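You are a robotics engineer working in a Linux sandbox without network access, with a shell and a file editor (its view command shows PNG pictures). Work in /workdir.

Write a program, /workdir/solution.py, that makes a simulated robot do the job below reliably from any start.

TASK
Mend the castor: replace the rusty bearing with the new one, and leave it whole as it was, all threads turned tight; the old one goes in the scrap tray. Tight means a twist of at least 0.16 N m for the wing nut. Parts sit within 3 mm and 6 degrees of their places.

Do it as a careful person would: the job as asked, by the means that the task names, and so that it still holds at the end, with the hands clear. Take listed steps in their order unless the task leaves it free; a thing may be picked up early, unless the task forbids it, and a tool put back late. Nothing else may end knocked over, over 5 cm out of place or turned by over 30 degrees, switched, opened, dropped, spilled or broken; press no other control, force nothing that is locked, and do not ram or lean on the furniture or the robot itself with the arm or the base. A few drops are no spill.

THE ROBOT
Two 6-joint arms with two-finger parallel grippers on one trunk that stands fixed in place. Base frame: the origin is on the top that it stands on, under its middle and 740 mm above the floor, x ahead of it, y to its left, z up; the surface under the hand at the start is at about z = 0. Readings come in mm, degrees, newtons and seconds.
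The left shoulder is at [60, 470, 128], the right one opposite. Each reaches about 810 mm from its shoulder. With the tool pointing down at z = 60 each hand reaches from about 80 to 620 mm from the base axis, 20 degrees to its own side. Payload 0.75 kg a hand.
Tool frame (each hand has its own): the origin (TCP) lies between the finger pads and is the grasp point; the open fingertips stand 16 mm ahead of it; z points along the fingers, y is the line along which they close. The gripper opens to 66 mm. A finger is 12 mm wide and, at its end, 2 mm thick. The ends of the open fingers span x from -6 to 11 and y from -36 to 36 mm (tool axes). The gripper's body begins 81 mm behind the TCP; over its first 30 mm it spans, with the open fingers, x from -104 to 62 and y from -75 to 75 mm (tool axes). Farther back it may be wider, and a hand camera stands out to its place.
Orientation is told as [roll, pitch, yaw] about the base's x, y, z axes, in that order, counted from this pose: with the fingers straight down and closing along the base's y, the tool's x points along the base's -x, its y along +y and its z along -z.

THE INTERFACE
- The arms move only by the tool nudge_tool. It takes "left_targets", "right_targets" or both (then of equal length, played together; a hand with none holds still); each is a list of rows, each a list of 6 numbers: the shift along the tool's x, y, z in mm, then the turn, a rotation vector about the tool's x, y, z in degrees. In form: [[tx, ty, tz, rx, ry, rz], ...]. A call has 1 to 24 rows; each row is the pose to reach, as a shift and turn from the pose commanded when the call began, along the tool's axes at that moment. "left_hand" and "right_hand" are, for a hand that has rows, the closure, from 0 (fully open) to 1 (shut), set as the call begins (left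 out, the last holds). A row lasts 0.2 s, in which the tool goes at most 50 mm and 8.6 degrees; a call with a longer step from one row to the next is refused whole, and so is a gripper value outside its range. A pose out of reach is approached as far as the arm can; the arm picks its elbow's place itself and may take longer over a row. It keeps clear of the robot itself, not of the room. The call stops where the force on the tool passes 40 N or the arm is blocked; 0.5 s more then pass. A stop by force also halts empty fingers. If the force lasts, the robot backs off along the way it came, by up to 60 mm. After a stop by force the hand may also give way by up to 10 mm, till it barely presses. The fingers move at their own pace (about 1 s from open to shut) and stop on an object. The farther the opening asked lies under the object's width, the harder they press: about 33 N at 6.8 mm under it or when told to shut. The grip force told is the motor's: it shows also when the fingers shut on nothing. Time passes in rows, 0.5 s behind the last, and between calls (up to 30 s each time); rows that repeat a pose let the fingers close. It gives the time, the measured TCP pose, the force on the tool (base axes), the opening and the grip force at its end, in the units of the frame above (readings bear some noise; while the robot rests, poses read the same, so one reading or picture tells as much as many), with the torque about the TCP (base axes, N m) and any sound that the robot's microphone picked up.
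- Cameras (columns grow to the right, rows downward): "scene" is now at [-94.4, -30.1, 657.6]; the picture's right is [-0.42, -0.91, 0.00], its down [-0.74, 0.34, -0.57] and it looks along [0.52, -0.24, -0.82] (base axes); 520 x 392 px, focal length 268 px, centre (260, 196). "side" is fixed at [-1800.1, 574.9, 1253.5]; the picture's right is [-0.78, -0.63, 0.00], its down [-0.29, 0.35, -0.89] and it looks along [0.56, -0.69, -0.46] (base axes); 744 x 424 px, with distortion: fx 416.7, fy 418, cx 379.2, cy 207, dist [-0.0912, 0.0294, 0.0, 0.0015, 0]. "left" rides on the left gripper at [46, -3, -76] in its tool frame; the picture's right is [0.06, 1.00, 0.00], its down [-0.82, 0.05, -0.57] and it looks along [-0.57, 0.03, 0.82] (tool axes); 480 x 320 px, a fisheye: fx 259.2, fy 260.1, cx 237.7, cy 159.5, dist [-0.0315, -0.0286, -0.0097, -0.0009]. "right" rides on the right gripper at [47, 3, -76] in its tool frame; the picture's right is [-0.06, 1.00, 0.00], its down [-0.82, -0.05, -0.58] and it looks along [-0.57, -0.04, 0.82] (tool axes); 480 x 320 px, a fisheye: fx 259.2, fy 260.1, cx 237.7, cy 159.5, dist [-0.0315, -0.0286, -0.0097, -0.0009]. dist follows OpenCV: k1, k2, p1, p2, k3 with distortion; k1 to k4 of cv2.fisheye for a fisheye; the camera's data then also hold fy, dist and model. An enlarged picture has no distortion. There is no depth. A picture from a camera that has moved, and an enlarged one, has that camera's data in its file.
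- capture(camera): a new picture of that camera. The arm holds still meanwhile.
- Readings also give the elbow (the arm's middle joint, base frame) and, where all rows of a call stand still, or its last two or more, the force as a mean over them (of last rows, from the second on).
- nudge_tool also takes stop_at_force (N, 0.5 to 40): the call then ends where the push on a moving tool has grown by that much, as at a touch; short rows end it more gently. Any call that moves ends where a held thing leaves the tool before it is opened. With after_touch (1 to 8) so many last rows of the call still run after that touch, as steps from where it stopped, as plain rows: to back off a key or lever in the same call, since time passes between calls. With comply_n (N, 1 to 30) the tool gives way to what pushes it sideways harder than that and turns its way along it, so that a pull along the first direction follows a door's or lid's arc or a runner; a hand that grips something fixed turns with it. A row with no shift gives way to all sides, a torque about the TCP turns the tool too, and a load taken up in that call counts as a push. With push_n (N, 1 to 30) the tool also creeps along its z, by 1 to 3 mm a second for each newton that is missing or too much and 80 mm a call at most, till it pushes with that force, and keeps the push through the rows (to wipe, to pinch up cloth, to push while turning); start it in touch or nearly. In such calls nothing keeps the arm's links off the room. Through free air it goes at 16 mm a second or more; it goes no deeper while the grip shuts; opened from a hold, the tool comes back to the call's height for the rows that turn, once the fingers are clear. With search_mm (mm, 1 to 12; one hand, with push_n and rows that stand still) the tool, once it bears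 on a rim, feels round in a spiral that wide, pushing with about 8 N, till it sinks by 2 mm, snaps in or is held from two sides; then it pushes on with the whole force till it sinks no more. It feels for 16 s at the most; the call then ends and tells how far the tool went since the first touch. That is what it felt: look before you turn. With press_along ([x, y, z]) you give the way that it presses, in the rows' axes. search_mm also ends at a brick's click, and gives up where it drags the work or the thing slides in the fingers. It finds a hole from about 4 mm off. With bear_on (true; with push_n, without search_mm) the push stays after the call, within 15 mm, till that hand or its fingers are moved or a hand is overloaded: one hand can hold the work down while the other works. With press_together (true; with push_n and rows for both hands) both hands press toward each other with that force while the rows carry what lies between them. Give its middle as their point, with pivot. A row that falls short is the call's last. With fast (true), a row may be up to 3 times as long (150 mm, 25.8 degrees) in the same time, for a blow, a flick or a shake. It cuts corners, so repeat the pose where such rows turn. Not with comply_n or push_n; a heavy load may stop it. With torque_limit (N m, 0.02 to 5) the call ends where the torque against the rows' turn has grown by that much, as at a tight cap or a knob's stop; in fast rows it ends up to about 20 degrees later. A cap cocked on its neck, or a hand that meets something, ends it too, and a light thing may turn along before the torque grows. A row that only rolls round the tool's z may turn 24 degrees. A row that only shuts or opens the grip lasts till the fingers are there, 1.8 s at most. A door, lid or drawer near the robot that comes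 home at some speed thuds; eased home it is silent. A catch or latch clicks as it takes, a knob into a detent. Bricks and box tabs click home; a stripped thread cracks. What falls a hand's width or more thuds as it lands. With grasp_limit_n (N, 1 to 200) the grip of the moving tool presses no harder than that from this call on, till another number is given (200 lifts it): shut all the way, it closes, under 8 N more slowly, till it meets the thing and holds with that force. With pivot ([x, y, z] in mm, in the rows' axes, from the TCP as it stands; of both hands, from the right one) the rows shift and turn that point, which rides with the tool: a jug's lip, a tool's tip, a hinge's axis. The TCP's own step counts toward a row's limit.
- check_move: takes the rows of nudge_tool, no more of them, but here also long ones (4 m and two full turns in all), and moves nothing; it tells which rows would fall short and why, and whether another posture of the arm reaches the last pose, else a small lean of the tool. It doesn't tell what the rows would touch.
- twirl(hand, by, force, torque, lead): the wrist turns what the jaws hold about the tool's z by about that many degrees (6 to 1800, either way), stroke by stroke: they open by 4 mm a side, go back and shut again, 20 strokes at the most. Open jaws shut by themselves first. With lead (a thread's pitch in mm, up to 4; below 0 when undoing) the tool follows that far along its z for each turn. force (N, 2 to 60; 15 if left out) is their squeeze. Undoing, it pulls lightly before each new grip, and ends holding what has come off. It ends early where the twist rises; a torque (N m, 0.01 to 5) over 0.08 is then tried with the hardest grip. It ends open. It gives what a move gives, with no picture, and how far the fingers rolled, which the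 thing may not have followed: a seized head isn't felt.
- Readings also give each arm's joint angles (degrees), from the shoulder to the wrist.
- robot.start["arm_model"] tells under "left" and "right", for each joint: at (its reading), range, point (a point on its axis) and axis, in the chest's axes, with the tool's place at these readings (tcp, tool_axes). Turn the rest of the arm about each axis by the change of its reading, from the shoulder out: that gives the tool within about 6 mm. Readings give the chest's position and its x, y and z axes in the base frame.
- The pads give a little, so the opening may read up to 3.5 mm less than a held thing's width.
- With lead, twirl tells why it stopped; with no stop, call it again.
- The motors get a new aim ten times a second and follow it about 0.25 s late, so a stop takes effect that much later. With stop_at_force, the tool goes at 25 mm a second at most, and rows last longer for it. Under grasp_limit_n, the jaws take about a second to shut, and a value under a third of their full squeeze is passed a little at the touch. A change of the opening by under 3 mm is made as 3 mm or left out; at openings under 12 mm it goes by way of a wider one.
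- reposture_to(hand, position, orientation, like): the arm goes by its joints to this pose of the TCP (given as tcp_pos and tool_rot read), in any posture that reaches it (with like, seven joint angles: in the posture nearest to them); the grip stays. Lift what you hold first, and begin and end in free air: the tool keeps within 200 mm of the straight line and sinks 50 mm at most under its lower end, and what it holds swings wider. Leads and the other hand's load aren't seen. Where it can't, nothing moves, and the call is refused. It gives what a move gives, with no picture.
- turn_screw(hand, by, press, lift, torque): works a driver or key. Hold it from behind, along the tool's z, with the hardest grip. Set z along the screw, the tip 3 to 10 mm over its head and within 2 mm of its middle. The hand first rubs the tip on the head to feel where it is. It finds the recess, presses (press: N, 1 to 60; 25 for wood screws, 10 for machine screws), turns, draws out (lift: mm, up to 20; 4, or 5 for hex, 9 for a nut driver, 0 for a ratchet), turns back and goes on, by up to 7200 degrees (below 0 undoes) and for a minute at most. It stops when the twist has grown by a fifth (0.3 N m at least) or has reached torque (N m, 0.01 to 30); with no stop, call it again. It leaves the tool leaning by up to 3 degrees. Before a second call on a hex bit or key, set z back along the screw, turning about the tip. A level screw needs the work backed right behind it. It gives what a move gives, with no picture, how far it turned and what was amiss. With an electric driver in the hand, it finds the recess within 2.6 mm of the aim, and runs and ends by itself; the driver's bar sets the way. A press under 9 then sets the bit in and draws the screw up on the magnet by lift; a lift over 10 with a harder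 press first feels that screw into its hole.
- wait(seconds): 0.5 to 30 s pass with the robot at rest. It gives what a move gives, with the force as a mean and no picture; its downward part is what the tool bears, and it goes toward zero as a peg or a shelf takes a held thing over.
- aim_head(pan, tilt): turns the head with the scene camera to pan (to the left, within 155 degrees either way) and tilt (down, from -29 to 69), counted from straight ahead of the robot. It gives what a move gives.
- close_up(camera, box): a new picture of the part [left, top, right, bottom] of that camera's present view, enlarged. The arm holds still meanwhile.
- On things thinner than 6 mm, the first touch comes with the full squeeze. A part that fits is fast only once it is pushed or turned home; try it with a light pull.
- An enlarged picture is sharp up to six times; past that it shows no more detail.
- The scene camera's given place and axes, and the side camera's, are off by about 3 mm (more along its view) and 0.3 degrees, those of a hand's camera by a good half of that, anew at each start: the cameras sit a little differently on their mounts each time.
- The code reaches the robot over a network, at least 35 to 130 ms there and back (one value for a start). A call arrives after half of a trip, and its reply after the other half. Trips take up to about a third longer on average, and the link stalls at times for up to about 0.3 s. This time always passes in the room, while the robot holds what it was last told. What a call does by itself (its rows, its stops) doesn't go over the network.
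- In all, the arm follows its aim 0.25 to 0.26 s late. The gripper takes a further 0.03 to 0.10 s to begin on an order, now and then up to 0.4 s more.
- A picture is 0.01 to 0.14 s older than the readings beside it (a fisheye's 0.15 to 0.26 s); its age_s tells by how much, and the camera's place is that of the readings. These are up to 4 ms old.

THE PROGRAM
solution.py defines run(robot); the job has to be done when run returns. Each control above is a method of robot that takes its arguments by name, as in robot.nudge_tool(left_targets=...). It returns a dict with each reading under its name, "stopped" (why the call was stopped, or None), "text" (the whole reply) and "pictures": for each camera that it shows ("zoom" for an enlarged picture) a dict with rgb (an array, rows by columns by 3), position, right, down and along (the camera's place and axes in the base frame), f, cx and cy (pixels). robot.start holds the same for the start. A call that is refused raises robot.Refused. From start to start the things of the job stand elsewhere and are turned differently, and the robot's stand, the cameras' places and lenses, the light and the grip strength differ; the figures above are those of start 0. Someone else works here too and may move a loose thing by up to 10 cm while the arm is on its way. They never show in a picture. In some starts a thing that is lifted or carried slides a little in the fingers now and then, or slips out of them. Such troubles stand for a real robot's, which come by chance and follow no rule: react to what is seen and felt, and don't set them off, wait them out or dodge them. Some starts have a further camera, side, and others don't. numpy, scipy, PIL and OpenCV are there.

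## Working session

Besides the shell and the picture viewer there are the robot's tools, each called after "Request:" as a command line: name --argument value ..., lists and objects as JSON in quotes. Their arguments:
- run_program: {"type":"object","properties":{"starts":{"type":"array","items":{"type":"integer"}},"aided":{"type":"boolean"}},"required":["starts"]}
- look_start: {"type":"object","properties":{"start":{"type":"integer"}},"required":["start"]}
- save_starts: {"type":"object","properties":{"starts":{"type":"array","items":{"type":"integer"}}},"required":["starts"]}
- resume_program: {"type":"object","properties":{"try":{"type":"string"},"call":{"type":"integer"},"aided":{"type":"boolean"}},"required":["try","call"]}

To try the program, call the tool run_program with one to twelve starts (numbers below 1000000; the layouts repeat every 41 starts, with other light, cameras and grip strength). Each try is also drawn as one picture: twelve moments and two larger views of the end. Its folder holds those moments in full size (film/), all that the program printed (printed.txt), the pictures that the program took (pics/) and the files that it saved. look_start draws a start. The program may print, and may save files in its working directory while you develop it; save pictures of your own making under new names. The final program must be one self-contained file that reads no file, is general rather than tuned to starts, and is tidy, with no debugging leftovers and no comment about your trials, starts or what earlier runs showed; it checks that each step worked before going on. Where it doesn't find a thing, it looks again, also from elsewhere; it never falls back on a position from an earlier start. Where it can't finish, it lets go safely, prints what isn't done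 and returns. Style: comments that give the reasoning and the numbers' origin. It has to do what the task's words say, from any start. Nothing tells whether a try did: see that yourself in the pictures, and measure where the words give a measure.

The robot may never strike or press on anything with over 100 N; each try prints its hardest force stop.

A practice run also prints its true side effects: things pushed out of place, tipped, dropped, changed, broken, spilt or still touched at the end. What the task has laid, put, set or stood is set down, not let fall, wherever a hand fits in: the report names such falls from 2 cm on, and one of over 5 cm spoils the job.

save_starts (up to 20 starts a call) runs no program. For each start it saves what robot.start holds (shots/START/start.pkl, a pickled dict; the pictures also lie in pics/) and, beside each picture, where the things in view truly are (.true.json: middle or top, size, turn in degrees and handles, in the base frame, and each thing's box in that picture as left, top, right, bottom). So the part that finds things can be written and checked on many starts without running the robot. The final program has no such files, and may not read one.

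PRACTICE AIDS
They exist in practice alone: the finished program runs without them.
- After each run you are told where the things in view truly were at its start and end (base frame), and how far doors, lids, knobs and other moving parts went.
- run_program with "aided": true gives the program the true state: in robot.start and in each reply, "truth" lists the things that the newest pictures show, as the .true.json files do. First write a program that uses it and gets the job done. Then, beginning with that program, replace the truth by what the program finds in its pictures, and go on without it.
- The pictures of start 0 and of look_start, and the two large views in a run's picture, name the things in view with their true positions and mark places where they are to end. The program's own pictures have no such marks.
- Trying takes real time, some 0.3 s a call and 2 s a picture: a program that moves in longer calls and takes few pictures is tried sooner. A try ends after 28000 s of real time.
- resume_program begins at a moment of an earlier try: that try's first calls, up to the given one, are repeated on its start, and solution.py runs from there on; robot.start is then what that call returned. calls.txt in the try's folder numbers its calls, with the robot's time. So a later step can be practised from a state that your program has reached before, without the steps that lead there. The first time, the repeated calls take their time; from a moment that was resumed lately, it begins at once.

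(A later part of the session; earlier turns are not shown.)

```bash
cd /workdir; cat src/e_find.py
```

```text
# ---------------------------------------------------------------------------------------------
# Getting about, and finding things
# ---------------------------------------------------------------------------------------------

class Scout:
    """Moves the hands from place to place, and keeps the Room up to date."""
    LEAN = 15  # lets the hands reach over the stem, and still grips a flat ring low on both sides
    GATE = 242  # the height at which fingertips and held parts pass over the stem

    def __init__(self, robot):
        self.link, self.room = Link(robot), Room()
        self.arms = [Arm(self.link, side) for side in ("left", "right")]
        self.fitter = None  # the arm that works on the castor

    def home_pose(self, arm):
        """Over the arm's own side of the table, where it hides none of the work from the head."""
        place = np.array([240, 0.8 * arm.chain.shoulder[1], 320])
        return place, tool_axes(arm.heading(place), self.LEAN)

    def go_home(self, arm):
        p, R = self.home_pose(arm)
        if norm(arm.pose()[0] - p) > 40:
            self.travel(arm, p, R)

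    def travel(self, arm, p, R):
        """Go to a pose by the shortest of some simple routes that keeps clear of everything."""
        arm.recall(p, R)
        start, goal = arm.joints(), arm.joints_for(p, R, slack=2)
        if goal is None:
            raise Mishap("a pose is out of reach")
        if self.room.to_bulk is None:
            return arm.swing(goal, rest=2)  # nothing is known yet, but the hands begin above everything
        stops, exits = [start, goal], []
        for ways_out in (self.ways_out(arm, start), self.ways_out(arm, goal)):
            first = len(stops)
            stops += ways_out
            own = range(first, len(stops))
            exits.append([()] + [(i,) for i in own] + [(i, j) for i in own for j in own[-1:] if i != j])
        places = [arm.chain.forward(q)[0] for q in stops]
        routes = [(0, *out, *back[::-1], 1) for out, back in itertools.product(*exits)]
        routes.sort(key=lambda route: sum(norm(places[i] - places[j]) + 60 for i, j in zip(route, route[1:])))
        columns, legs = self.room.columns(), {}

        def room_at(q):
            return min(self.room.arm_clearance(arm, q, arm.gap(), columns), arm.chain.forward(q)[0][2] - 35)

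        def spare(i, j):
            """The soft arm strays by some 15 mm on its way, but less near the ends of it."""
            if (i, j) not in legs:
                count = int(max(norm(places[i] - places[j]) / 14, abs(stops[i] - stops[j]).max() / 6)) + 2
                legs[i, j] = min(room_at(q) - min(16, *(room - 2 + 0.1 * norm(arm.chain.forward(q)[0] - place)
                                                        for room, place in ends))
                                 for q in np.linspace(stops[i], stops[j], count))
            return legs[i, j]

        ends = [(room_at(start), places[0]), (room_at(goal), places[1])]
        for allowance, route in itertools.product((0, 8), routes):
            if all(spare(i, j) >= -allowance for i, j in zip(route, route[1:])):
                for i in route[1:]:
                    arm.swing(stops[i], rest=2 * (i == 1))
                return None
        raise Mishap("there is no clear way")

    def ways_out(self, arm, q):
        """Joint angles above and behind a pose; the last are high up and drawn in toward the shoulder."""
        p, R, _ = arm.chain.forward(q)
        p, R = p + arm.shift, arm.skew @ R
        back = -unit(R[:, 0] * -FLAT)
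        poses = [(p + rise * UP + behind * back, R) for rise, behind in ((70, 0), (10, 90), (70, 90), (210, 0), (150, 90))
                 if p[2] + rise < 330]
        out = (p - arm.chain.shoulder) * FLAT
        high = arm.chain.shoulder * FLAT + unit(out) * np.clip(norm(out) - 100, 250, 430) + 300 * UP
        poses.append((high, tool_axes(arm.heading(p), self.LEAN)))
        return [q for pose in poses if (q := arm.joints_for(*pose)) is not None]

    def close_up(self, view, place, radius):
        """An enlarged picture of what that view showed round a place."""
        middle, half = view.project(place), radius * view.f[0] / norm(place - view.p) * 1.15
        box = np.r_[np.maximum(middle - half, 0), np.minimum(middle + half, view.size)]
        for arm in self.arms:
            if arm.side == view.camera:
                return arm.look(box)
        return self.link.picture(view.camera, box)

    def head_views(self):
        """Pictures of the table with the arms out of the way: straight ahead, then to either side."""
        for arm in self.arms:
            self.go_home(arm)
        for pan in (0, -30, 30):
            self.link("aim_head", pan=pan, tilt=58)
            view = self.link.picture("scene")
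            self.link.learn_hue(view, Chart(view, (60, -350), (480, 350), cell=10).points)
            yield view

    def hand_views(self):
        """Pictures from the hands: round the castor, which hides things from the head, then farther off."""
        room = self.room
        away = bearing_of(room.castor)
        places = [room.castor + 110 * toward(away + angle) for angle in (0, 60, -60, 180)]
        for place in places + [np.array([x, y, 0]) for x in (380, 160) for y in (-250, 0, 250)]:
            for arm, turn in itertools.product(sorted(self.arms, key=lambda a: norm(a.chain.shoulder - place)), (1, 0)):
                # Along the head's line of sight, the castor would be in the way once more.
                heading = arm.heading(place) + turn * 45 * np.sign(arm.heading(place))
                p, R = place - 150 * toward(heading) + 230 * UP, tool_axes(heading, self.LEAN)
                q = arm.joints_for(p, R)
                if q is not None and room.arm_clearance(arm, q, OPEN, room.columns()) > 25 and not arm.part:
                    self.use(arm)
                    self.travel(arm, p, R)
                    view = arm.look(None)
                    fit = find_pose(view, Shape([PLATE], room.stem_shape().solids), room.castor, room.axes, 6, [1.5, 1.5, 1],
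                                    80 * UP)
                    if fit.quality > Fit.FAIR:
                        arm.correct(view, fit, room.castor, keep=False)  # from so far off, it is only rough
                    yield view
                    break

    def use(self, arm):
        """Make room for this arm, and have its camera ready."""
        for other in self.arms:
            if other is not arm:
                self.go_home(other)
        for turn in (0, -25, 25):
            if arm.mount is None:
                p, R = self.home_pose(arm)
                self.travel(arm, p, rot(z=turn) @ R)
                arm.open()
                arm.calibrate()
        if arm.mount is None:
            raise Impasse(f"the {arm.side} hand's camera doesn't show its fingers")

    def find_castor(self, view):
        """The red bumper high over a blue plate; the leaflet's drawings of them are too small to pass."""
        room = self.room
        low, high = (Chart(view, room.LOW, room.HIGH, z) for z in (9, BUMPER.seat + 14))
        for plate in low.patches(hue_is(low.colour, "blue"), 5000):
            middle, along = low.rectangle(plate)
            for red in high.patches(hue_is(high.colour, "red") & (norm((high.points - middle) * FLAT, axis=2) < 90), 1200):
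                place = high.points[red].mean(0) * FLAT
                axes = rot(z=along + 180 * (toward(along) @ (middle - place) < 0))
                fit = find_pose(self.close_up(view, place + 100 * UP, 150), Shape([PLATE], room.stem_shape().solids),
                                place, axes, [8, 5, 2], [0.3, 0.3, 4])
                if fit.quality > Fit.FAIR:
                    room.castor, room.axes = fit.p * FLAT, levelled(fit.R)
                    return True
        return False

    def find_tray(self, view):
        chart = Chart(view, self.room.LOW, self.room.HIGH, z=20)
        for patch in chart.patches(hue_is(chart.colour, "orange"), 4000):
            middle, along = chart.rectangle(patch)
            fit = find_pose(self.close_up(view, middle, 110), Shape([TRAY]), middle, rot(z=along - 90), [5, 5, 0], [0, 0, 5])
            if fit.quality > Fit.FAIR:
                self.room.tray = fit.p * FLAT, fit.R
                return True
        return False

    def map_table(self, view):
        """Note where the mat is bare, what else stands on it, and which parts are no longer where they lay."""
        room = self.room
        chart = Chart(view, np.subtract(room.LOW, 60), np.add(room.HIGH, 60))
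        for part, (p, _) in list(room.lying.items()):
            spot = norm((chart.points - p) * FLAT, axis=2) < part.radius + 10
            # Steel may mirror the mat's hue, but it isn't so evenly bright.
            if chart.mat[spot].mean() > 0.95 and chart.colour[spot][:, 2].std() < 0.04:
                del room.lying[part]
        clutter = ndimage.binary_opening(~chart.mat)
        strange = clutter & ~chart.covered_by(room.columns() + room.grounds(), 12)
        room.to_clutter = chart.distances(clutter)
        room.to_bulk = chart.distances(np.any([~chart.seen, *chart.patches(strange, 4500)], 0))

    def identify(self, view, part, spot):
        """If the part is what the view shows round that point: its Fit, and which way of it is up."""
        room, found = self.room, []
        guesses = [(rot(x=tilt), 2) for tilt in (0, *part.rests)]  # attitudes, and how unsure they are
        if part.winged:
            guesses += [(rot(x=90) @ rot(z=spin), 6) for spin in (-16, 16)]  # rolled till a wing touches
        elif len({room.floor(spot + aside) for aside in circle(part.radius)}) > 1:
            guesses.append((rot(x=18), 6))  # leaning on the plate or the tray
        for attitude, unsure in guesses:
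            yaws = range(0, 360, 30) if abs(attitude[2, 2]) < 0.99 else range(0, 180, 45) if part.winged else (0,)
            fits = [Fit(view, part.shape, self.sighted(view, part, spot, axes), axes, [6, 6, 3],
                        [unsure, unsure, 15 * (len(yaws) > 1)], part.middle)
                    for axes in (rot(z=yaw) @ attitude for yaw in yaws)]
            rough = max(fits, key=lambda fit: fit.quality)
            fit = Fit(view, part.shape, rough.p, rough.R, 2, [0.75 * unsure, 0.75 * unsure, 5], part.middle)
            # Among so many guesses, chance does better: the odd attitudes need a clearer case.
            if fit.quality > Fit.FAIR + 0.06 * tipped(attitude) and self.looks_like(view, part, fit):
                found.append((fit.quality - 0.02 * tipped(attitude) - 0.03 * (unsure > 2), fit,
                              fit.R[2] if unsure > 2 else attitude[2]))
                if fit.quality > 0.8 and 180 not in part.rests:
                    break
        return max(found, key=lambda entry: entry[0])[1:] if found else None

    def sighted(self, view, part, point, axes):
        """Where a part lies whose middle is seen toward this point: from afar, its distance is unsure."""
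        height = (self.room.resting(part, point, axes) + axes @ part.middle)[2]
        return self.room.resting(part, view.on_plane(view.project(point), height), axes)

    @staticmethod
    def looks_like(view, part, fit):
        """Several rings have much the same outline: tell them apart by their colour."""
        top = part.solids[0].outline[:, 1].max()
        points = fit.p + (circle(0.85 * part.solids[0].outline[:, 0].max(), 36) + 0.9 * top * UP) @ fit.R.T
        points = points[view.shows(points)]
        return len(points) > 5 and hue_is(view.colour(points), part.hue).mean() > 0.3

    def search_view(self, view, part):
        room = self.room
        chart = Chart(view, room.LOW, room.HIGH, part.height / 2 + 2)
        # Seen at a grazing angle, nothing can be told apart.
        grazing = norm((chart.points - view.p) * FLAT, axis=2) > 1.6 * view.p[2]
        spots = chart.spots(part, grazing | chart.covered_by(room.columns(plate=False), 3))
        for spot in [spot for spot in spots[room.to_bulk(spots) > 10] if not room.taken(spot)][:4]:
            zoom = self.close_up(view, spot, 60)
            if found := self.identify(zoom, part, spot):
                fit, axes = found[0], levelled(found[0].R, found[1])
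                place = self.sighted(zoom, part, fit.p + fit.R @ part.middle, axes)
                if not room.taken(place + axes @ part.middle):
                    room.lying[part] = place, axes
                    return True
        return False

    def loose_parts(self):
        """The parts whose place isn't known."""
        known = [*self.room.stack, *self.room.lying, *(arm.part for arm in self.arms)]
        return [part for part in [NEW, OLD] + KEPT if part not in known]

    def take_stock(self):
        """Look the table over, and search for whatever is missing."""
        room = self.room
        room.tray = None
        for view in self.head_views():
            if room.castor is None and not self.find_castor(view):
                continue
            if room.tray is None:
                self.find_tray(view)
                self.map_table(view)
            for part in self.loose_parts():
                self.search_view(view, part)
            if room.tray:
                break
        if room.castor is None:
            raise Impasse("the castor is nowhere to be seen")
        self.fitter = min(self.arms, key=lambda arm: norm(arm.chain.shoulder - room.castor))
        if self.loose_parts() or not room.tray:
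            self.meet_castor()
            for view in self.hand_views():
                if (room.tray or self.find_tray(view)) and all([self.search_view(view, p) for p in self.loose_parts()]):
                    break

    def meet_castor(self):
        """The fitter's first look at the castor, from so far off that its unknown error does no harm."""
        arm, room = self.fitter, self.room
        heading = arm.heading(room.castor)
        for behind, turn in ((75, 0), (100, 0), (75, 20)):
            if arm.errors:
                return
            self.use(arm)
            self.travel(arm, room.castor - behind * toward(heading + turn) + 255 * UP, tool_axes(heading + turn, self.LEAN))
            view = arm.look()
            middle = (BUMPER.seat + BUMPER.height / 2) * UP
            chart = Chart(view, room.castor - 70, room.castor + 70, middle[2], cell=1.5)
            for red in chart.patches(hue_is(chart.colour, "red"), 1200)[:1]:
                rough = Fit(view, room.stem_shape(), chart.points[red].mean(0) * FLAT, LEVEL, [4, 4, 6], [3, 3, 0], middle)
                fit = find_pose(view, room.stem_shape(), rough.p, rough.R, 2, [2, 2, 0], middle)
                if fit.quality > Fit.FAIR:
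                    arm.correct(view, fit, room.castor)
        if not arm.errors:
            raise Impasse("the hand's camera doesn't find the castor")
```

```bash
cd /workdir; cat src/c_arm.py src/b_parts.py
```

```text
# ---------------------------------------------------------------------------------------------
# The arms
# ---------------------------------------------------------------------------------------------

class Link:
    """Calls the robot and remembers the newest value of every reading."""

    def __init__(self, robot):
        self.robot, self.state, self.mat_hues = robot, dict(robot.start), {}

    def __call__(self, control, **arguments):
        try:
            reply = getattr(self.robot, control)(**arguments)
        except self.robot.Refused as refusal:
            raise Mishap(f"{control} was refused: {refusal}") from None
        self.state.update(reply)
        return reply

    def picture(self, camera, box=None):
        if box is None:
            picture = self("capture", camera=camera)["pictures"][camera]
        else:
            picture = self("close_up", camera=camera, box=[float(b) for b in box])["pictures"]["zoom"]
        return View(picture, camera, self.mat_hues.get(camera, np.zeros(2)))

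    def learn_hue(self, view, points):
        """Most of these points are on the mat: that gives its hue as this camera sees it."""
        view.mat_hue = view.mat_hue + np.median(view.colour(points[view.shows(points)]), 0)[:2]
        self.mat_hues[view.camera] = view.mat_hue


class Chain:
    """An arm's kinematics, from the model that the robot gives of itself."""
    JOINTS = [0, 1, 3, 4, 5, 6]  # the third of the seven readings belongs to no joint

    def __init__(self, model, chest, chest_axes):
        frame = np.array(chest_axes, float).T
        self.rest = np.array(model["at"], float)[self.JOINTS]
        self.range = np.array(model["range"], float)[self.JOINTS]
        self.points = np.array(model["point"], float)[self.JOINTS] @ frame.T + chest
        self.axes = unit(np.array(model["axis"], float)[self.JOINTS] @ frame.T)
        self.p = frame @ model["tcp"] + chest
        u, _, vt = np.linalg.svd(frame @ np.array(model["tool_axes"]).T)
        self.R = u @ vt
        self.shoulder, elbow, wrist = self.points[[1, 2, 4]]
        self.length, self.hand = norm(elbow - self.shoulder) + norm(wrist - elbow), norm(self.p - wrist)

    def links(self, q):
        """The TCP's place and axes, and a point on each joint with its axis."""
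        R, t, points, axes = LEVEL, np.zeros(3), [], []
        turns = Rotation.from_rotvec(self.axes * (q - self.rest)[:, None], degrees=True).as_matrix()
        for turn, point, axis in zip(turns, self.points, self.axes):
            points.append(R @ point + t)
            axes.append(R @ axis)
            R, t = R @ turn, t + R @ (point - turn @ point)
        return R @ self.p + t, R @ self.R, np.array(points), np.array(axes)

    def forward(self, q):
        """The TCP's place and axes, and their change per degree of each joint."""
        p, R, points, axes = self.links(q)
        return p, R, np.vstack([np.radians(np.cross(axes, p - points)).T, axes.T])

    def inverse(self, p, R, q=None):
        if q is None:
            q = self.rest.copy()
            if R[2, 0] < -0.65:
                q[4] = -30  # to lean by over 40 degrees, the wrist bends the other way
            q[0] += self.axes[0, 2] * wrap(bearing_of(p - self.hand * R[:, 2] - self.shoulder))
            q[5] += rotvec(R @ self.forward(q)[1].T) @ self.forward(q)[2][3:, 5]
        for _ in range(30):
            at, axes, J = self.forward(q)
            step = np.linalg.solve(J.T @ J + 1e-4 * np.eye(6), J.T @ np.r_[p - at, rotvec(R @ axes.T)])
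            q = q + step * min(1, 15 / max(abs(step).max(), 1e-9))
            if abs(step).max() < 0.01:
                break
        return q

    def slack(self, p, R):
        """How much farther the wrist could be from the shoulder, in mm."""
        return self.length - norm(p - self.hand * R[:, 2] - self.shoulder)


class Arm:
    """Moves one arm. Its poses are true ones: the readings, corrected by what its camera saw."""
    PLAY = np.array([0.25, 0.58, 0.30, 0.2, 0.08, 0.2])  # degrees that friction keeps each joint behind
    NEAR = (115, 0, 365, 250)  # the part of the hand's picture that holds the fingertips and the work

    def __init__(self, link, side):
        self.link, self.side, state = link, side, link.state
        self.chain = Chain(state["arm_model"][side], np.array(state["chest position"]), state["chest axes"])
        self.lag = np.zeros(6)
        self.shift, self.skew = np.zeros(3), LEVEL  # from the pose as read to the true one
        self.errors = []  # poses, each with the shift and skew that were seen there
        self.mount = None  # from the camera's given place to its true one, in the tool frame
        self.part, self.grasp = None, None  # what is held, and its pose in the tool frame
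        self.askew = False  # whether it had tipped over when it was gripped

    def reading(self, name):
        return np.array(self.link.state[f"{self.side}_{name}"], float)

    def read_pose(self):
        turn = Rotation.from_euler("xyz", self.reading("tool_rot"), degrees=True)
        return self.reading("tcp_pos"), turn.as_matrix() @ DOWN

    def pose(self):
        p, R = self.read_pose()
        return p + self.shift, self.skew @ R

    def tip(self):
        p, R = self.pose()
        return p + R @ TIP

    def gap(self):
        return float(self.reading("finger_gap"))

    def load(self):
        """The pose of the part that is held."""
        p, R = self.pose()
        return p + R @ self.grasp[0], R @ self.grasp[1]

    def set_load(self, place, axes):
        p, R = self.pose()
        self.grasp = R.T @ (place - p), R.T @ axes

    def load_lean(self):
        """The lean of the hand at which the held part is upright."""
        return bearing_of(-self.grasp[1][[2, 0], 2])

    def pose_for_load(self, place, heading):
        """The tool's pose that has the held part upright with its foot at this place."""
        R = tool_axes(heading, 0)
        R = righting(R @ self.grasp[1][:, 2]) @ R
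        return place - R @ self.grasp[0], R

    def joints(self):
        """The joint angles, which are read to 0.1 degree, refined by the finer reading of the pose."""
        q = self.reading("joint angles")[Chain.JOINTS]
        (p, R), (at, axes, J) = self.read_pose(), self.chain.forward(q)
        sure = 1 / np.repeat([0.15, 0.06], 3)
        A, miss = J * sure[:, None], sure * np.r_[p - at, rotvec(R @ axes.T)]
        return q + np.clip(np.linalg.solve(A.T @ A + np.eye(6) / 0.04 ** 2, A.T @ miss), -0.1, 0.1)

    def slack(self, p, R):
        return self.chain.slack(p - self.shift, self.skew.T @ R)

    def joints_for(self, p, R, slack=10):
        """The joint angles for a pose, or None if it leaves less slack: so many mm, or half as many degrees."""
        if self.slack(p, R) < slack:
            return None
        q = self.chain.inverse(p - self.shift, self.skew.T @ R)
        # Rolled by more than 117 degrees, the gripper's bracket would come against the forearm.
        spare = min(*(q - self.chain.range[:, 0]), *(self.chain.range[:, 1] - q), 117 - abs(q[5]))
        return q if spare > slack / 2 and norm(self.chain.forward(q)[0] + self.shift - p) < 1 else None

    def heading(self, p):
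        """The way that the arm points when it reaches for p."""
        return bearing_of(p - self.chain.shoulder)

    def nudge(self, rows, gap=None, **options):
        if gap is not None:
            options[f"{self.side}_hand"] = float(np.clip(1 - gap / OPEN, 0, 1))
        stopped = self.link("nudge_tool", **{f"{self.side}_targets": rows}, **options)["stopped"]
        if self.part and (self.gap() < self.part.width - 9 or "left the tool" in (stopped or "")):
            name, self.part, self.lag = self.part.name, None, np.zeros(6)
            raise Mishap(f"the {name} has left the fingers")
        if stopped:
            self.lag = np.zeros(6)
            if not {"torque_limit", "search_mm", "stop_at_force"} & options.keys():
                raise Mishap(stopped)
        return stopped

    def drive(self, path, rest=0, **options):
        """Play a list of joint angles, one a row, each led by the play of its joints."""
        path, rows = [self.joints()] + list(path), []
        p0, R0, _ = self.chain.forward(path[0] + self.lag)
        for i in range(1, len(path)):
            trend = path[min(i + 2, len(path) - 1)] - path[max(min(i - 1, len(path) - 4), 0)]
            self.lag += (np.sign(trend) * self.PLAY - self.lag) * np.clip((abs(trend) - 0.03) / 0.05, 0, 1)
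            p, R, _ = self.chain.forward(path[i] + self.lag)
            rows.append(np.r_[R0.T @ (p - p0), rotvec(R0.T @ R)].tolist())
        self.nudge(rows + rows[-1:] * rest, **options)
        self.lag = np.clip(path[-1] + self.lag - self.joints(), -self.PLAY, self.PLAY)

    @staticmethod
    def easing(distance, angle, speed):
        """Row by row, the share of a move that starts and ends softly (250 mm/s^2, 30 degrees/s)."""
        seconds = max(1.5 * distance / speed, 1.5 * angle / 30, np.sqrt(6 * distance / 250))
        count = max(int(np.ceil(seconds / 0.2)), 1)
        t = np.arange(1, count + 1) / count
        return t * t * (3 - 2 * t)

    def play(self, path, rest=0, **options):
        """Like drive, in as many calls as it takes."""
        for start in range(0, len(path), 22):
            self.drive(path[start:start + 22], rest * (start + 22 >= len(path)), **options)

    def swing(self, goal, **options):
        """Go to these joint angles, each joint at a steady share of its way."""
        q = self.joints()
        poses = [self.chain.forward(q + (goal - q) * t) for t in np.linspace(0, 1, 7)]
        distance = 6 * max(norm(a[0] - b[0]) for a, b in zip(poses, poses[1:]))
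        angle = 6 * max(norm(rotvec(a[1].T @ b[1])) for a, b in zip(poses, poses[1:]))
        self.play([q + (goal - q) * t for t in self.easing(distance, angle, 190)], **options)

    def line(self, p, R=None, speed=80, **options):
        """Go in a straight line."""
        (p0, R0), path = self.pose(), [self.joints()]
        at, axes, _ = self.chain.forward(path[0])
        turn = rotvec((R0 if R is None else R) @ R0.T)
        for t in self.easing(norm(p - p0), norm(turn), speed):
            step = at + (p - p0) * t, rot(*turn * t) @ axes
            if self.chain.slack(*step) < min(1, self.chain.slack(at, axes)):
                raise Mishap("a straight move would lead out of reach")
            path.append(self.chain.inverse(*step, path[-1]))
        self.play(path[1:], **options)

    def trim(self, p, R, **options):
        """Make up a small miss, if possible without the shoulder's joints, which move in jerks."""
        q, (p0, R0) = self.joints(), self.pose()
        J, miss = self.chain.forward(q)[2], np.r_[p - p0, rotvec(R @ R0.T)]
        sure = 1 / np.array([0.3, 0.3, 0.5, 0.8, 0.8, 0.8])  # mm and degrees that matter alike
        choices = []
        for free, price in (([2, 3, 4, 5], 0), ([0, 2, 3, 4, 5], 1), ([1, 2, 3, 4, 5], 5), (range(6), 6)):
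            A, step = J[:, free] * sure[:, None], np.zeros(6)
            step[list(free)] = np.linalg.solve(A.T @ A + np.eye(len(free)), A.T @ (sure * miss))
            choices.append((norm(sure * (J @ step - miss)) ** 2 + price, step))
        step = min(choices, key=lambda choice: choice[0])[1]
        self.drive([q + step * t for t in (0.3, 0.7, 1)], **options)

    def reach(self, p, R, within=1.0, tries=4, **options):
        """Go to a pose and make up for what the soft joints fall short."""
        for _ in range(tries):
            p0, R0 = self.pose()
            angle = norm(rotvec(R @ R0.T))
            if norm(p - p0) < within and angle < 2:
                break
            (self.trim if norm(p - p0) < 10 and angle < 3 else self.line)(p, R, **options)

    def roll(self, angle, rise=0.0, pace=22.5, **options):
        """Turn about the tool's z, clockwise from above, by `pace` degrees a row."""
        count = max(int(np.ceil(abs(angle) / pace)), 1)
        return self.nudge([[0, 0, -rise * i / count, 0, 0, angle * i / count] for i in range(1, count + 1)],
                          **options)

    def press(self, force, rows=8, way=-UP, **options):
        """Creep along `way` till the hand presses with this force, or back till it does no more."""
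        self.nudge([[0.0] * 6] * rows, push_n=force, press_along=(way @ self.read_pose()[1]).tolist(), **options)

    def relax(self):
        """Sink to a touch. That stop unbends the arm, which would else spring aside when the fingers open."""
        self.nudge([[*(-8 * UP @ self.read_pose()[1]), 0, 0, 0]], stop_at_force=1)

    def open(self, gap=OPEN):
        self.part = None
        self.nudge([[0.0] * 6], gap)

    def take(self, part, place, axes):
        """Shut the fingers on a part in that pose; their gap tells whether they have got it."""
        self.nudge([[0.0] * 6], 0, grasp_limit_n=part.squeeze)
        # The pads give by up to 3.5 mm, and rubber a little more.
        if not -4.5 < self.gap() - part.span(axes) < 2.5:
            raise Mishap(f"the fingers are {self.gap():.0f} mm apart on the {part.name}")
        self.part, self.askew = part, tipped(axes)
        self.set_load(place, axes)

    def look(self, box=NEAR):
        """A picture from the hand, with the camera's true place and the fingers marked as in the way."""
        view = self.link.picture(self.side, box)
        p, R = self.read_pose()
        view.p = p + self.shift + self.skew @ (view.p - p + R @ self.mount)
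        view.R = self.skew @ view.R
        view.block(Shape([Fingers(self.gap())]), *self.pose())
        if self.part:
            self.check_load(view)
        return view

    def check_load(self, view):
        """See how the held part really sits, since it may slide and tip in the fingers."""
        part = self.part
        fit = find_pose(view, part.shape, *self.load(), 2, 3, (part.hold + 3) * UP)
        if fit.quality > Fit.FAIR:
            self.set_load(fit.p, fit.R)
        view.load_seen = fit.quality > Fit.FAIR
        view.block(part.shape, *self.load())

    def calibrate(self):
        """Find how the camera really sits on the hand, from where it sees the fingertips."""
        view, (p, R) = self.link.picture(self.side, self.NEAR), self.read_pose()
        fit = Fit(view, Fingers(self.gap()), p, R, 2.5, 0)
        if fit.quality > 0.8:
            self.mount = R.T @ (p - fit.p)
            # The upper third of the picture lies between the fingertips and the foot of the arm.
            pixels = np.array(list(itertools.product(*np.linspace((9, 9), view.size * [0.98, 0.35], 30).T)))
            self.link.learn_hue(view, view.p + 300 * view.ray(pixels))

    def correct(self, view, fit, place, up=UP, keep=True):
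        """What was fitted is known to be at `place`, its `up` vertical: blame the difference on the readings."""
        (p, R), back = self.pose(), righting(fit.R @ up)
        self.shift, self.skew = self.shift + place + back @ (p - fit.p) - p, back @ self.skew
        view.p, view.R = place + back @ (view.p - fit.p), back @ view.R
        if keep:
            self.errors = [error for error in self.errors if norm(error[0] - p) > 25] + [(p, R, self.shift, self.skew)]

    def recall(self, p, R):
        """Expect the readings to err at this pose as they did at the most similar one."""
        if self.errors:
            self.shift, self.skew = min(self.errors, key=lambda error: norm(error[0] - p)
                                        + norm(rotvec(error[1].T @ R)))[2:]


# ---------------------------------------------------------------------------------------------
# The hand, the castor and its parts. Sizes are the gripper's data, or read off the pictures.
# ---------------------------------------------------------------------------------------------

TIP = np.array([3.7, 0.0, 15.0])  # the middle between the fingertips, in the tool frame
OPEN = 66.0


class Fingers:
    """The two V-shaped fingers at some opening, in the tool frame."""

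    def __init__(self, gap):
        self.half = gap / 2

    @staticmethod
    def section(back):
        """So far behind the tips: half the width, and the inner and outer face beyond the gap."""
        return 5.5 + 0.38 * back, 0.1 * back - 0.7, 2 + 0.42 * back

    def holds(self, points):
        back, out = TIP[2] + 0.5 - points[..., 2], abs(points[..., 1]) - self.half
        width, inner, outer = self.section(back)
        return (back > 0) & (back < 70) & (abs(points[..., 0] - TIP[0]) < width) & (out > inner) & (out < outer)

    def edges(self, _eye):
        """The three edges of each tip that the hand's camera sees against the background."""
        lines = ((-1.2, -0.2, [9.9, 0, 0]), (-1.2, -0.2, [-11.3, 3.1, -30]), (8.7, 1.3, [3.4, 8.5, -18]))
        points, tangents = zip(*((([x, self.half + y, TIP[2]] + np.multiply(way, t)) * side, unit(way) * side)
                                 for x, y, way in lines for t in np.linspace(0.08, 0.92, 12)
                                 for side in ([1, 1, 1], [1, -1, 1])))
        return np.array(points), np.array(tangents), np.ones(len(points))

    def hull(self):
        return np.array([[TIP[0] + x * width, side * (self.half + y), TIP[2] - back, 0]
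                         for back in (0, 4, 9, 16, 25, 36, 50, 65, 80)
                         for width, *faces in [self.section(back)]
                         for x, y, side in itertools.product((-1, 0, 1), faces, (-1, 1))])


# Balls (x, y, z, radius) that outline the gripper: its rail, the bracket, the camera, the motor.
BODY = np.array([*itertools.product((-30, 0, 30), np.linspace(-75, 75, 9), (-81, -111), [0]),
                 *itertools.product((-104, -80, -55), (-25, 0, 25), (-100, -145), [0]),
                 (50, 0, -80, 18), (50, 0, -110, 18), (0, 0, -150, 40), (0, 0, -200, 40)])

# Hues as View.colour gives them. Dark plastic has the hue of steel, at a third of its brightness.
HUES = {"mat": (0, 0), "blue": (0, 0.45), "orange": (0.85, -0.55), "red": (1.3, 0), "gold": (0.42, -0.6),
        "rust": (0.72, -0.12), "grey": (0.2, 0.12)}


def hue_is(colour, name):
    """Whether that is the nearest of the known hues."""
    nearest = norm(colour[..., None, :2] - np.array(list(HUES.values())), axis=-1).argmin(-1)
    return nearest == list(HUES).index(name)


def ring(outer, height, bore=7.1, mouth=7.5):
    return Turned([(bore, 0), (outer, 0), (outer, height), (mouth, height)])


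class Part:
    """A loose part; heights count from its foot.

    seat: the foot's height on the castor; width: between the fingers; hold: the height of the
    fingertips on it, above any wider part below; squeeze: the grip, gentle on rubber and plastic;
    rests: the tilts about its x at which it can lie still, and look otherwise than upright.
    """

    def __init__(self, name, solids, hue, seat, width, hold, squeeze=200, rests=(90,)):
        self.name, self.solids, self.shape, self.hue = name, solids, Shape(solids), hue
        self.seat, self.width, self.hold, self.squeeze, self.rests = seat, width, hold, squeeze, rests
        outlines = np.vstack([solid.outline for solid in solids])
        self.radius, self.height = outlines.max(0)
        self.middle = UP * self.height / 2
        self.waist = UP * outlines[outlines[:, 0] == self.radius, 1].mean()
        self.corners = np.vstack([solid.corners() for solid in solids])
        # The nut's hub is gripped on the tool's axis, so that the wrist can roll about it.
        self.winged = len(solids) > 1
        self.pinch = TIP * [not self.winged, 1, 1]

    def span(self, axes):
        """The fingers' gap on it. One that has tipped over is gripped where it is widest."""
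        return 2 * self.radius if tipped(axes) else self.width


OLD = Part("rusty bearing", [ring(26, 9)], "rust", seat=128, width=52, hold=2.5)
NEW = Part("new bearing", [ring(26, 9)], "gold", seat=128, width=52, hold=2.5)
RACE = Part("top race", [ring(28, 7.8)], "grey", seat=137, width=56, hold=1.5)
COVER = Part("dust cover", [Turned([(7, 0), (29, 0), (29, 6.9), (27.5, 8), (14, 12), (7.5, 11.8)])],
             "grey", seat=145, width=58, hold=2.0, squeeze=25, rests=(90, 180))
SLEEVE = Part("steel sleeve", [ring(11, 30)], "grey", seat=157, width=22, hold=14.0)
BUMPER = Part("red bumper", [Turned([(12.5, 0), (25.5, 0), (27.3, 0.5), (28.5, 1.8), (29, 3.5), (29, 18.5),
                                     (28.5, 20.2), (27.3, 21.5), (25.5, 22), (16, 22), (12.2, 19.8)])],
              "red", seat=157, width=58, hold=8.0, squeeze=15)
WASHER = Part("thick washer", [ring(18, 6, mouth=7.1)], "grey", seat=187, width=35, hold=0.0)
NUT = Part("wing nut", [Turned([(6.5, 0), (11.7, 0), (10, 14.5), (6.5, 14.5)]),
                        Wings([(11, 3), (20.5, 7.3), (22, 9), (25.3, 21.3), (23.3, 24), (17, 24), (10, 14.5)], 4.6)],
           "grey", seat=193.3, width=22, hold=6.0, squeeze=20, rests=(90, 132, 180))
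KEPT = [RACE, COVER, SLEEVE, BUMPER, WASHER, NUT]  # in the order of the leaflet, from the bearing up

STEM_TOP = 212.3
THREAD_END = 204.2  # the nut's foot, where it leaves the thread
PITCH = 1.75  # M12
STEM = Turned([(0, 120), (24.5, 120), (24.3, 128), (5.95, 128), (5.95, 209.6), (4.9, STEM_TOP), (0, STEM_TOP)])
# The castor's frame has its origin on the table under the stem, and its x toward the wheel.
PLATE = Box((-54, -53, 0), (114, 53, 9))
FRAME = [Box((0, -34, 0), (68, 34, 35)), Box((-16, -17, 0), (84, 17, 110)),  # chocks, wheel
         Box((-26, -26, 0), (26, 26, 121)), Box((20, -31, 0), (52, 31, 100))]  # the fork's head, its legs
TRAY = Box((-55, -65, 0), (55, 65, 28), Box((-52, -62, 4), (52, 62, 28)))
```

```bash
cd /workdir; cat src/d_room.py
```

```text
# ---------------------------------------------------------------------------------------------
# What is known of the table
# ---------------------------------------------------------------------------------------------

class Column:
    """An obstacle that stands on the table: a rectangle grown by a radius, up to some height."""

    def __init__(self, p, top, radius=0.0, half=(0, 0), R=LEVEL):
        self.p, self.top, self.radius, self.half, self.R = p * FLAT, top, radius, np.array(half), R

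    @classmethod
    def of(cls, box, p, R):
        return cls(p + R @ (box.low + box.high) / 2, box.high[2], 0, (box.high - box.low)[:2] / 2, R)

    def distance(self, points):
        out = abs((points - self.p) @ self.R[:, :2]) - self.half
        beside = norm(np.maximum(out, 0), axis=-1) + np.minimum(out.max(-1), 0) - self.radius
        above = points[..., 2] - self.top
        return np.hypot(np.maximum(beside, 0), np.maximum(above, 0)) + np.minimum(np.maximum(beside, above), 0)

    def rim(self, margin):
        corners = np.array(list(itertools.product((-1, 1), repeat=2))) * self.half @ self.R[:, :2].T
        return (self.p + corners[:, None] + circle(self.radius + margin)).reshape(-1, 3)


class Chart:
    """A picture redrawn as a plan of the level z, between two corners."""

    def __init__(self, view, low, high, z=4.0, cell=2.5):
        self.view, self.low, self.z, self.cell = view, np.array(low[:2], float), z, cell
        x, y = np.meshgrid(np.arange(low[0], high[0], cell), np.arange(low[1], high[1], cell))
        self.points = np.dstack([x, y, np.full(x.shape, z)])
        self.seen, self.colour = view.shows(self.points), view.colour(self.points)
        # The mat's hue varies by 0.04, and steel, which is the most like it, is 0.2 away.
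        self.mat = self.seen & (norm(self.colour[..., :2], axis=-1) < 0.11)

    def covered_by(self, columns, margin=5):
        """The cells on which these columns appear from the camera."""
        mask, eye = np.zeros(self.seen.shape, np.uint8), self.view.p
        for column in columns:
            rim, top = column.rim(margin), min(column.top + margin, eye[2] - 10)
            outline = np.vstack([rim, eye + (rim - eye) * (eye[2] - self.z) / (eye[2] - top)])
            cells = np.round((outline[:, :2] - self.low) / self.cell).astype(np.int32)
            cv2.fillConvexPoly(mask, cv2.convexHull(cells), 1)
        return mask > 0

    def patches(self, mask, least):
        """The connected pieces of a mask that cover so many mm^2, the largest first."""
        labels = ndimage.label(ndimage.binary_opening(mask & self.seen))[0]
        areas = np.bincount(labels.ravel())[1:] * self.cell ** 2
        return [labels == i + 1 for i in np.argsort(-areas) if areas[i] >= least]

    def rectangle(self, patch):
        """The middle of the smallest rectangle round a patch, and the direction of its long side."""
        middle, sides, angle = cv2.minAreaRect(self.points[patch][:, :2].astype(np.float32))
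        return np.r_[middle, 0], angle + 90 * (sides[1] > sides[0])

    def distances(self, mask):
        """A function that tells how far points are from the mask, seen from above."""
        table = ndimage.distance_transform_edt(~mask) * self.cell
        return lambda points: ndimage.map_coordinates(
            table, ((points[:, :2] - self.low) / self.cell).T[::-1], order=1, mode="nearest")

    def spots(self, part, ignored):
        """Places where something of this part's size and hue lies on a plain ground, the best first."""
        known = self.seen & ~ignored
        like = ~self.mat & hue_is(self.colour, part.hue)
        if part.hue == "grey":
            # Steel that mirrors the mat is still darker or brighter than the mat round it.
            brightness = self.colour[..., 2]
            like |= self.mat & (abs(brightness - ndimage.median_filter(brightness, int(45 / self.cell))) > 0.12)
        like &= known
        size = min(part.radius, 22) / self.cell
        inner, outer = (cv2.getStructuringElement(cv2.MORPH_ELLIPSE, (2 * int(r) + 1,) * 2).astype(np.float32)
                        for r in (size + 1, part.radius / self.cell + 16 / self.cell))
        near, around = (cv2.filter2D(like.astype(np.float32), -1, disc / disc.sum()) for disc in (inner, outer))
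        score = ndimage.gaussian_filter(near - around, 4 / self.cell)
        peaks = (score == ndimage.maximum_filter(score, int(30 / self.cell))) & (score > 0.1)
        return self.points[peaks][np.argsort(-score[peaks])]


class Room:
    """Where things are, and how near a hand comes to them."""
    LOW, HIGH = (-20, -500), (620, 500)  # the part of the table that the hands reach
    TALL = 275  # large things that aren't ours may be as high as the leaflet

    def __init__(self):
        self.castor, self.axes = None, None  # the castor's frame
        self.tray = None  # its pose
        self.stack = {part: part.seat * UP for part in [OLD] + KEPT}  # their feet, from the castor's origin
        self.wings = 0.0  # the direction of the nut's wings, while it is on the stem
        self.lying = {}  # parts and their poses
        self.to_bulk, self.to_clutter = None, None  # distances to large strange things, and to all but bare mat

    def stem_shape(self, without=None):
        """The stem with the rings on it. The nut isn't round, and is dealt with by itself."""
        return Shape([STEM], [(solid, at) for part, at in self.stack.items() if part not in (NUT, without)
                              for solid in part.solids])

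    def castor_columns(self):
        return ([Column.of(box, self.castor, self.axes) for box in FRAME]
                + [Column(self.castor, 128, 25), Column(self.castor, STEM_TOP, 8)]
                + [Column(self.castor, at[2] + part.height, part.radius + 1) for part, at in self.stack.items()])

    def grounds(self):
        """The outlines of the plate and the tray, on which a part could come to lie."""
        return [Column.of(PLATE, self.castor, self.axes)] + ([Column.of(TRAY, *self.tray)] if self.tray else [])

    def tray_walls(self):
        (p, R), (x, y, top) = self.tray, TRAY.high
        return [Column(p + R @ [a * (x - 2), b * (y - 2), 0], top, 2, (abs(b) * x, abs(a) * y), R)
                for a, b in ((1, 0), (-1, 0), (0, 1), (0, -1))]

    def columns(self, without=None, plate=True):
        return (self.castor_columns() + [Column.of(PLATE, self.castor, self.axes)] * plate
                + (self.tray_walls() if self.tray else [])
                + [self.column_of(part) for part in self.lying if part is not without])

    def column_of(self, part):
        p, R = self.lying[part]
        middle, hull = p + R @ part.middle, p + part.corners @ R.T
        return Column(middle, hull[:, 2].max(), norm((hull - middle) * FLAT, axis=1).max())

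    def taken(self, place):
        """Whether a known part lies there; the race and the cover could pass for each other."""
        return any(norm((p + R @ part.middle - place) * FLAT) < 0.8 * part.radius for part, (p, R) in self.lying.items())

    def in_tray(self, place):
        return bool(self.tray) and TRAY.hollow.holds((place * FLAT - self.tray[0]) @ self.tray[1] + 9 * UP)

    def floor(self, place):
        if self.in_tray(place):
            return TRAY.hollow.low[2]
        return PLATE.high[2] * PLATE.holds((place * FLAT - self.castor) @ self.axes + UP)

    def resting(self, part, place, axes):
        """Where a part's foot is, when it lies in this attitude with its middle over a place."""
        p = (place - axes @ part.middle) * FLAT
        corners = p + part.corners @ axes.T
        lowest = corners[:, 2].min()
        return p + (self.floor(corners[corners[:, 2] < lowest + 1].mean(0)) - lowest) * UP

    def clearance(self, p, R, gap, columns, load=()):
        """The least room round a hand in this pose, less a margin that grows away from its fingertips."""
        balls = np.vstack([BODY, Fingers(gap).hull(), np.c_[np.reshape(load, (-1, 3)), np.zeros(len(load))]])
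        points = p + balls[:, :3] @ R.T
        room = np.min([column.distance(points) for column in columns], 0)
        room = np.minimum(room, np.hypot(self.to_bulk(points), np.maximum(points[:, 2] - self.TALL, 0)))
        room[:len(BODY)] = np.minimum(room, points[:, 2])[:len(BODY)]
        # The hand's attitude is sure to some 3 degrees: a twentieth of the lever.
        return (room - balls[:, 3] - 0.05 * norm(balls[:, :3] - TIP, axis=1)).min()

    def arm_clearance(self, arm, q, gap, columns):
        """The same for these joint angles, with the forearm and whatever the hand holds."""
        p, R, joints, _ = arm.chain.links(q)
        load = arm.grasp[0] + arm.part.corners @ arm.grasp[1].T if arm.part else ()
        forearm = np.linspace(joints[2], joints[4], 10)
        return min(self.clearance(p + arm.shift, arm.skew @ R, gap, columns, load),
                   min(column.distance(forearm).min() for column in columns) - 45)
```

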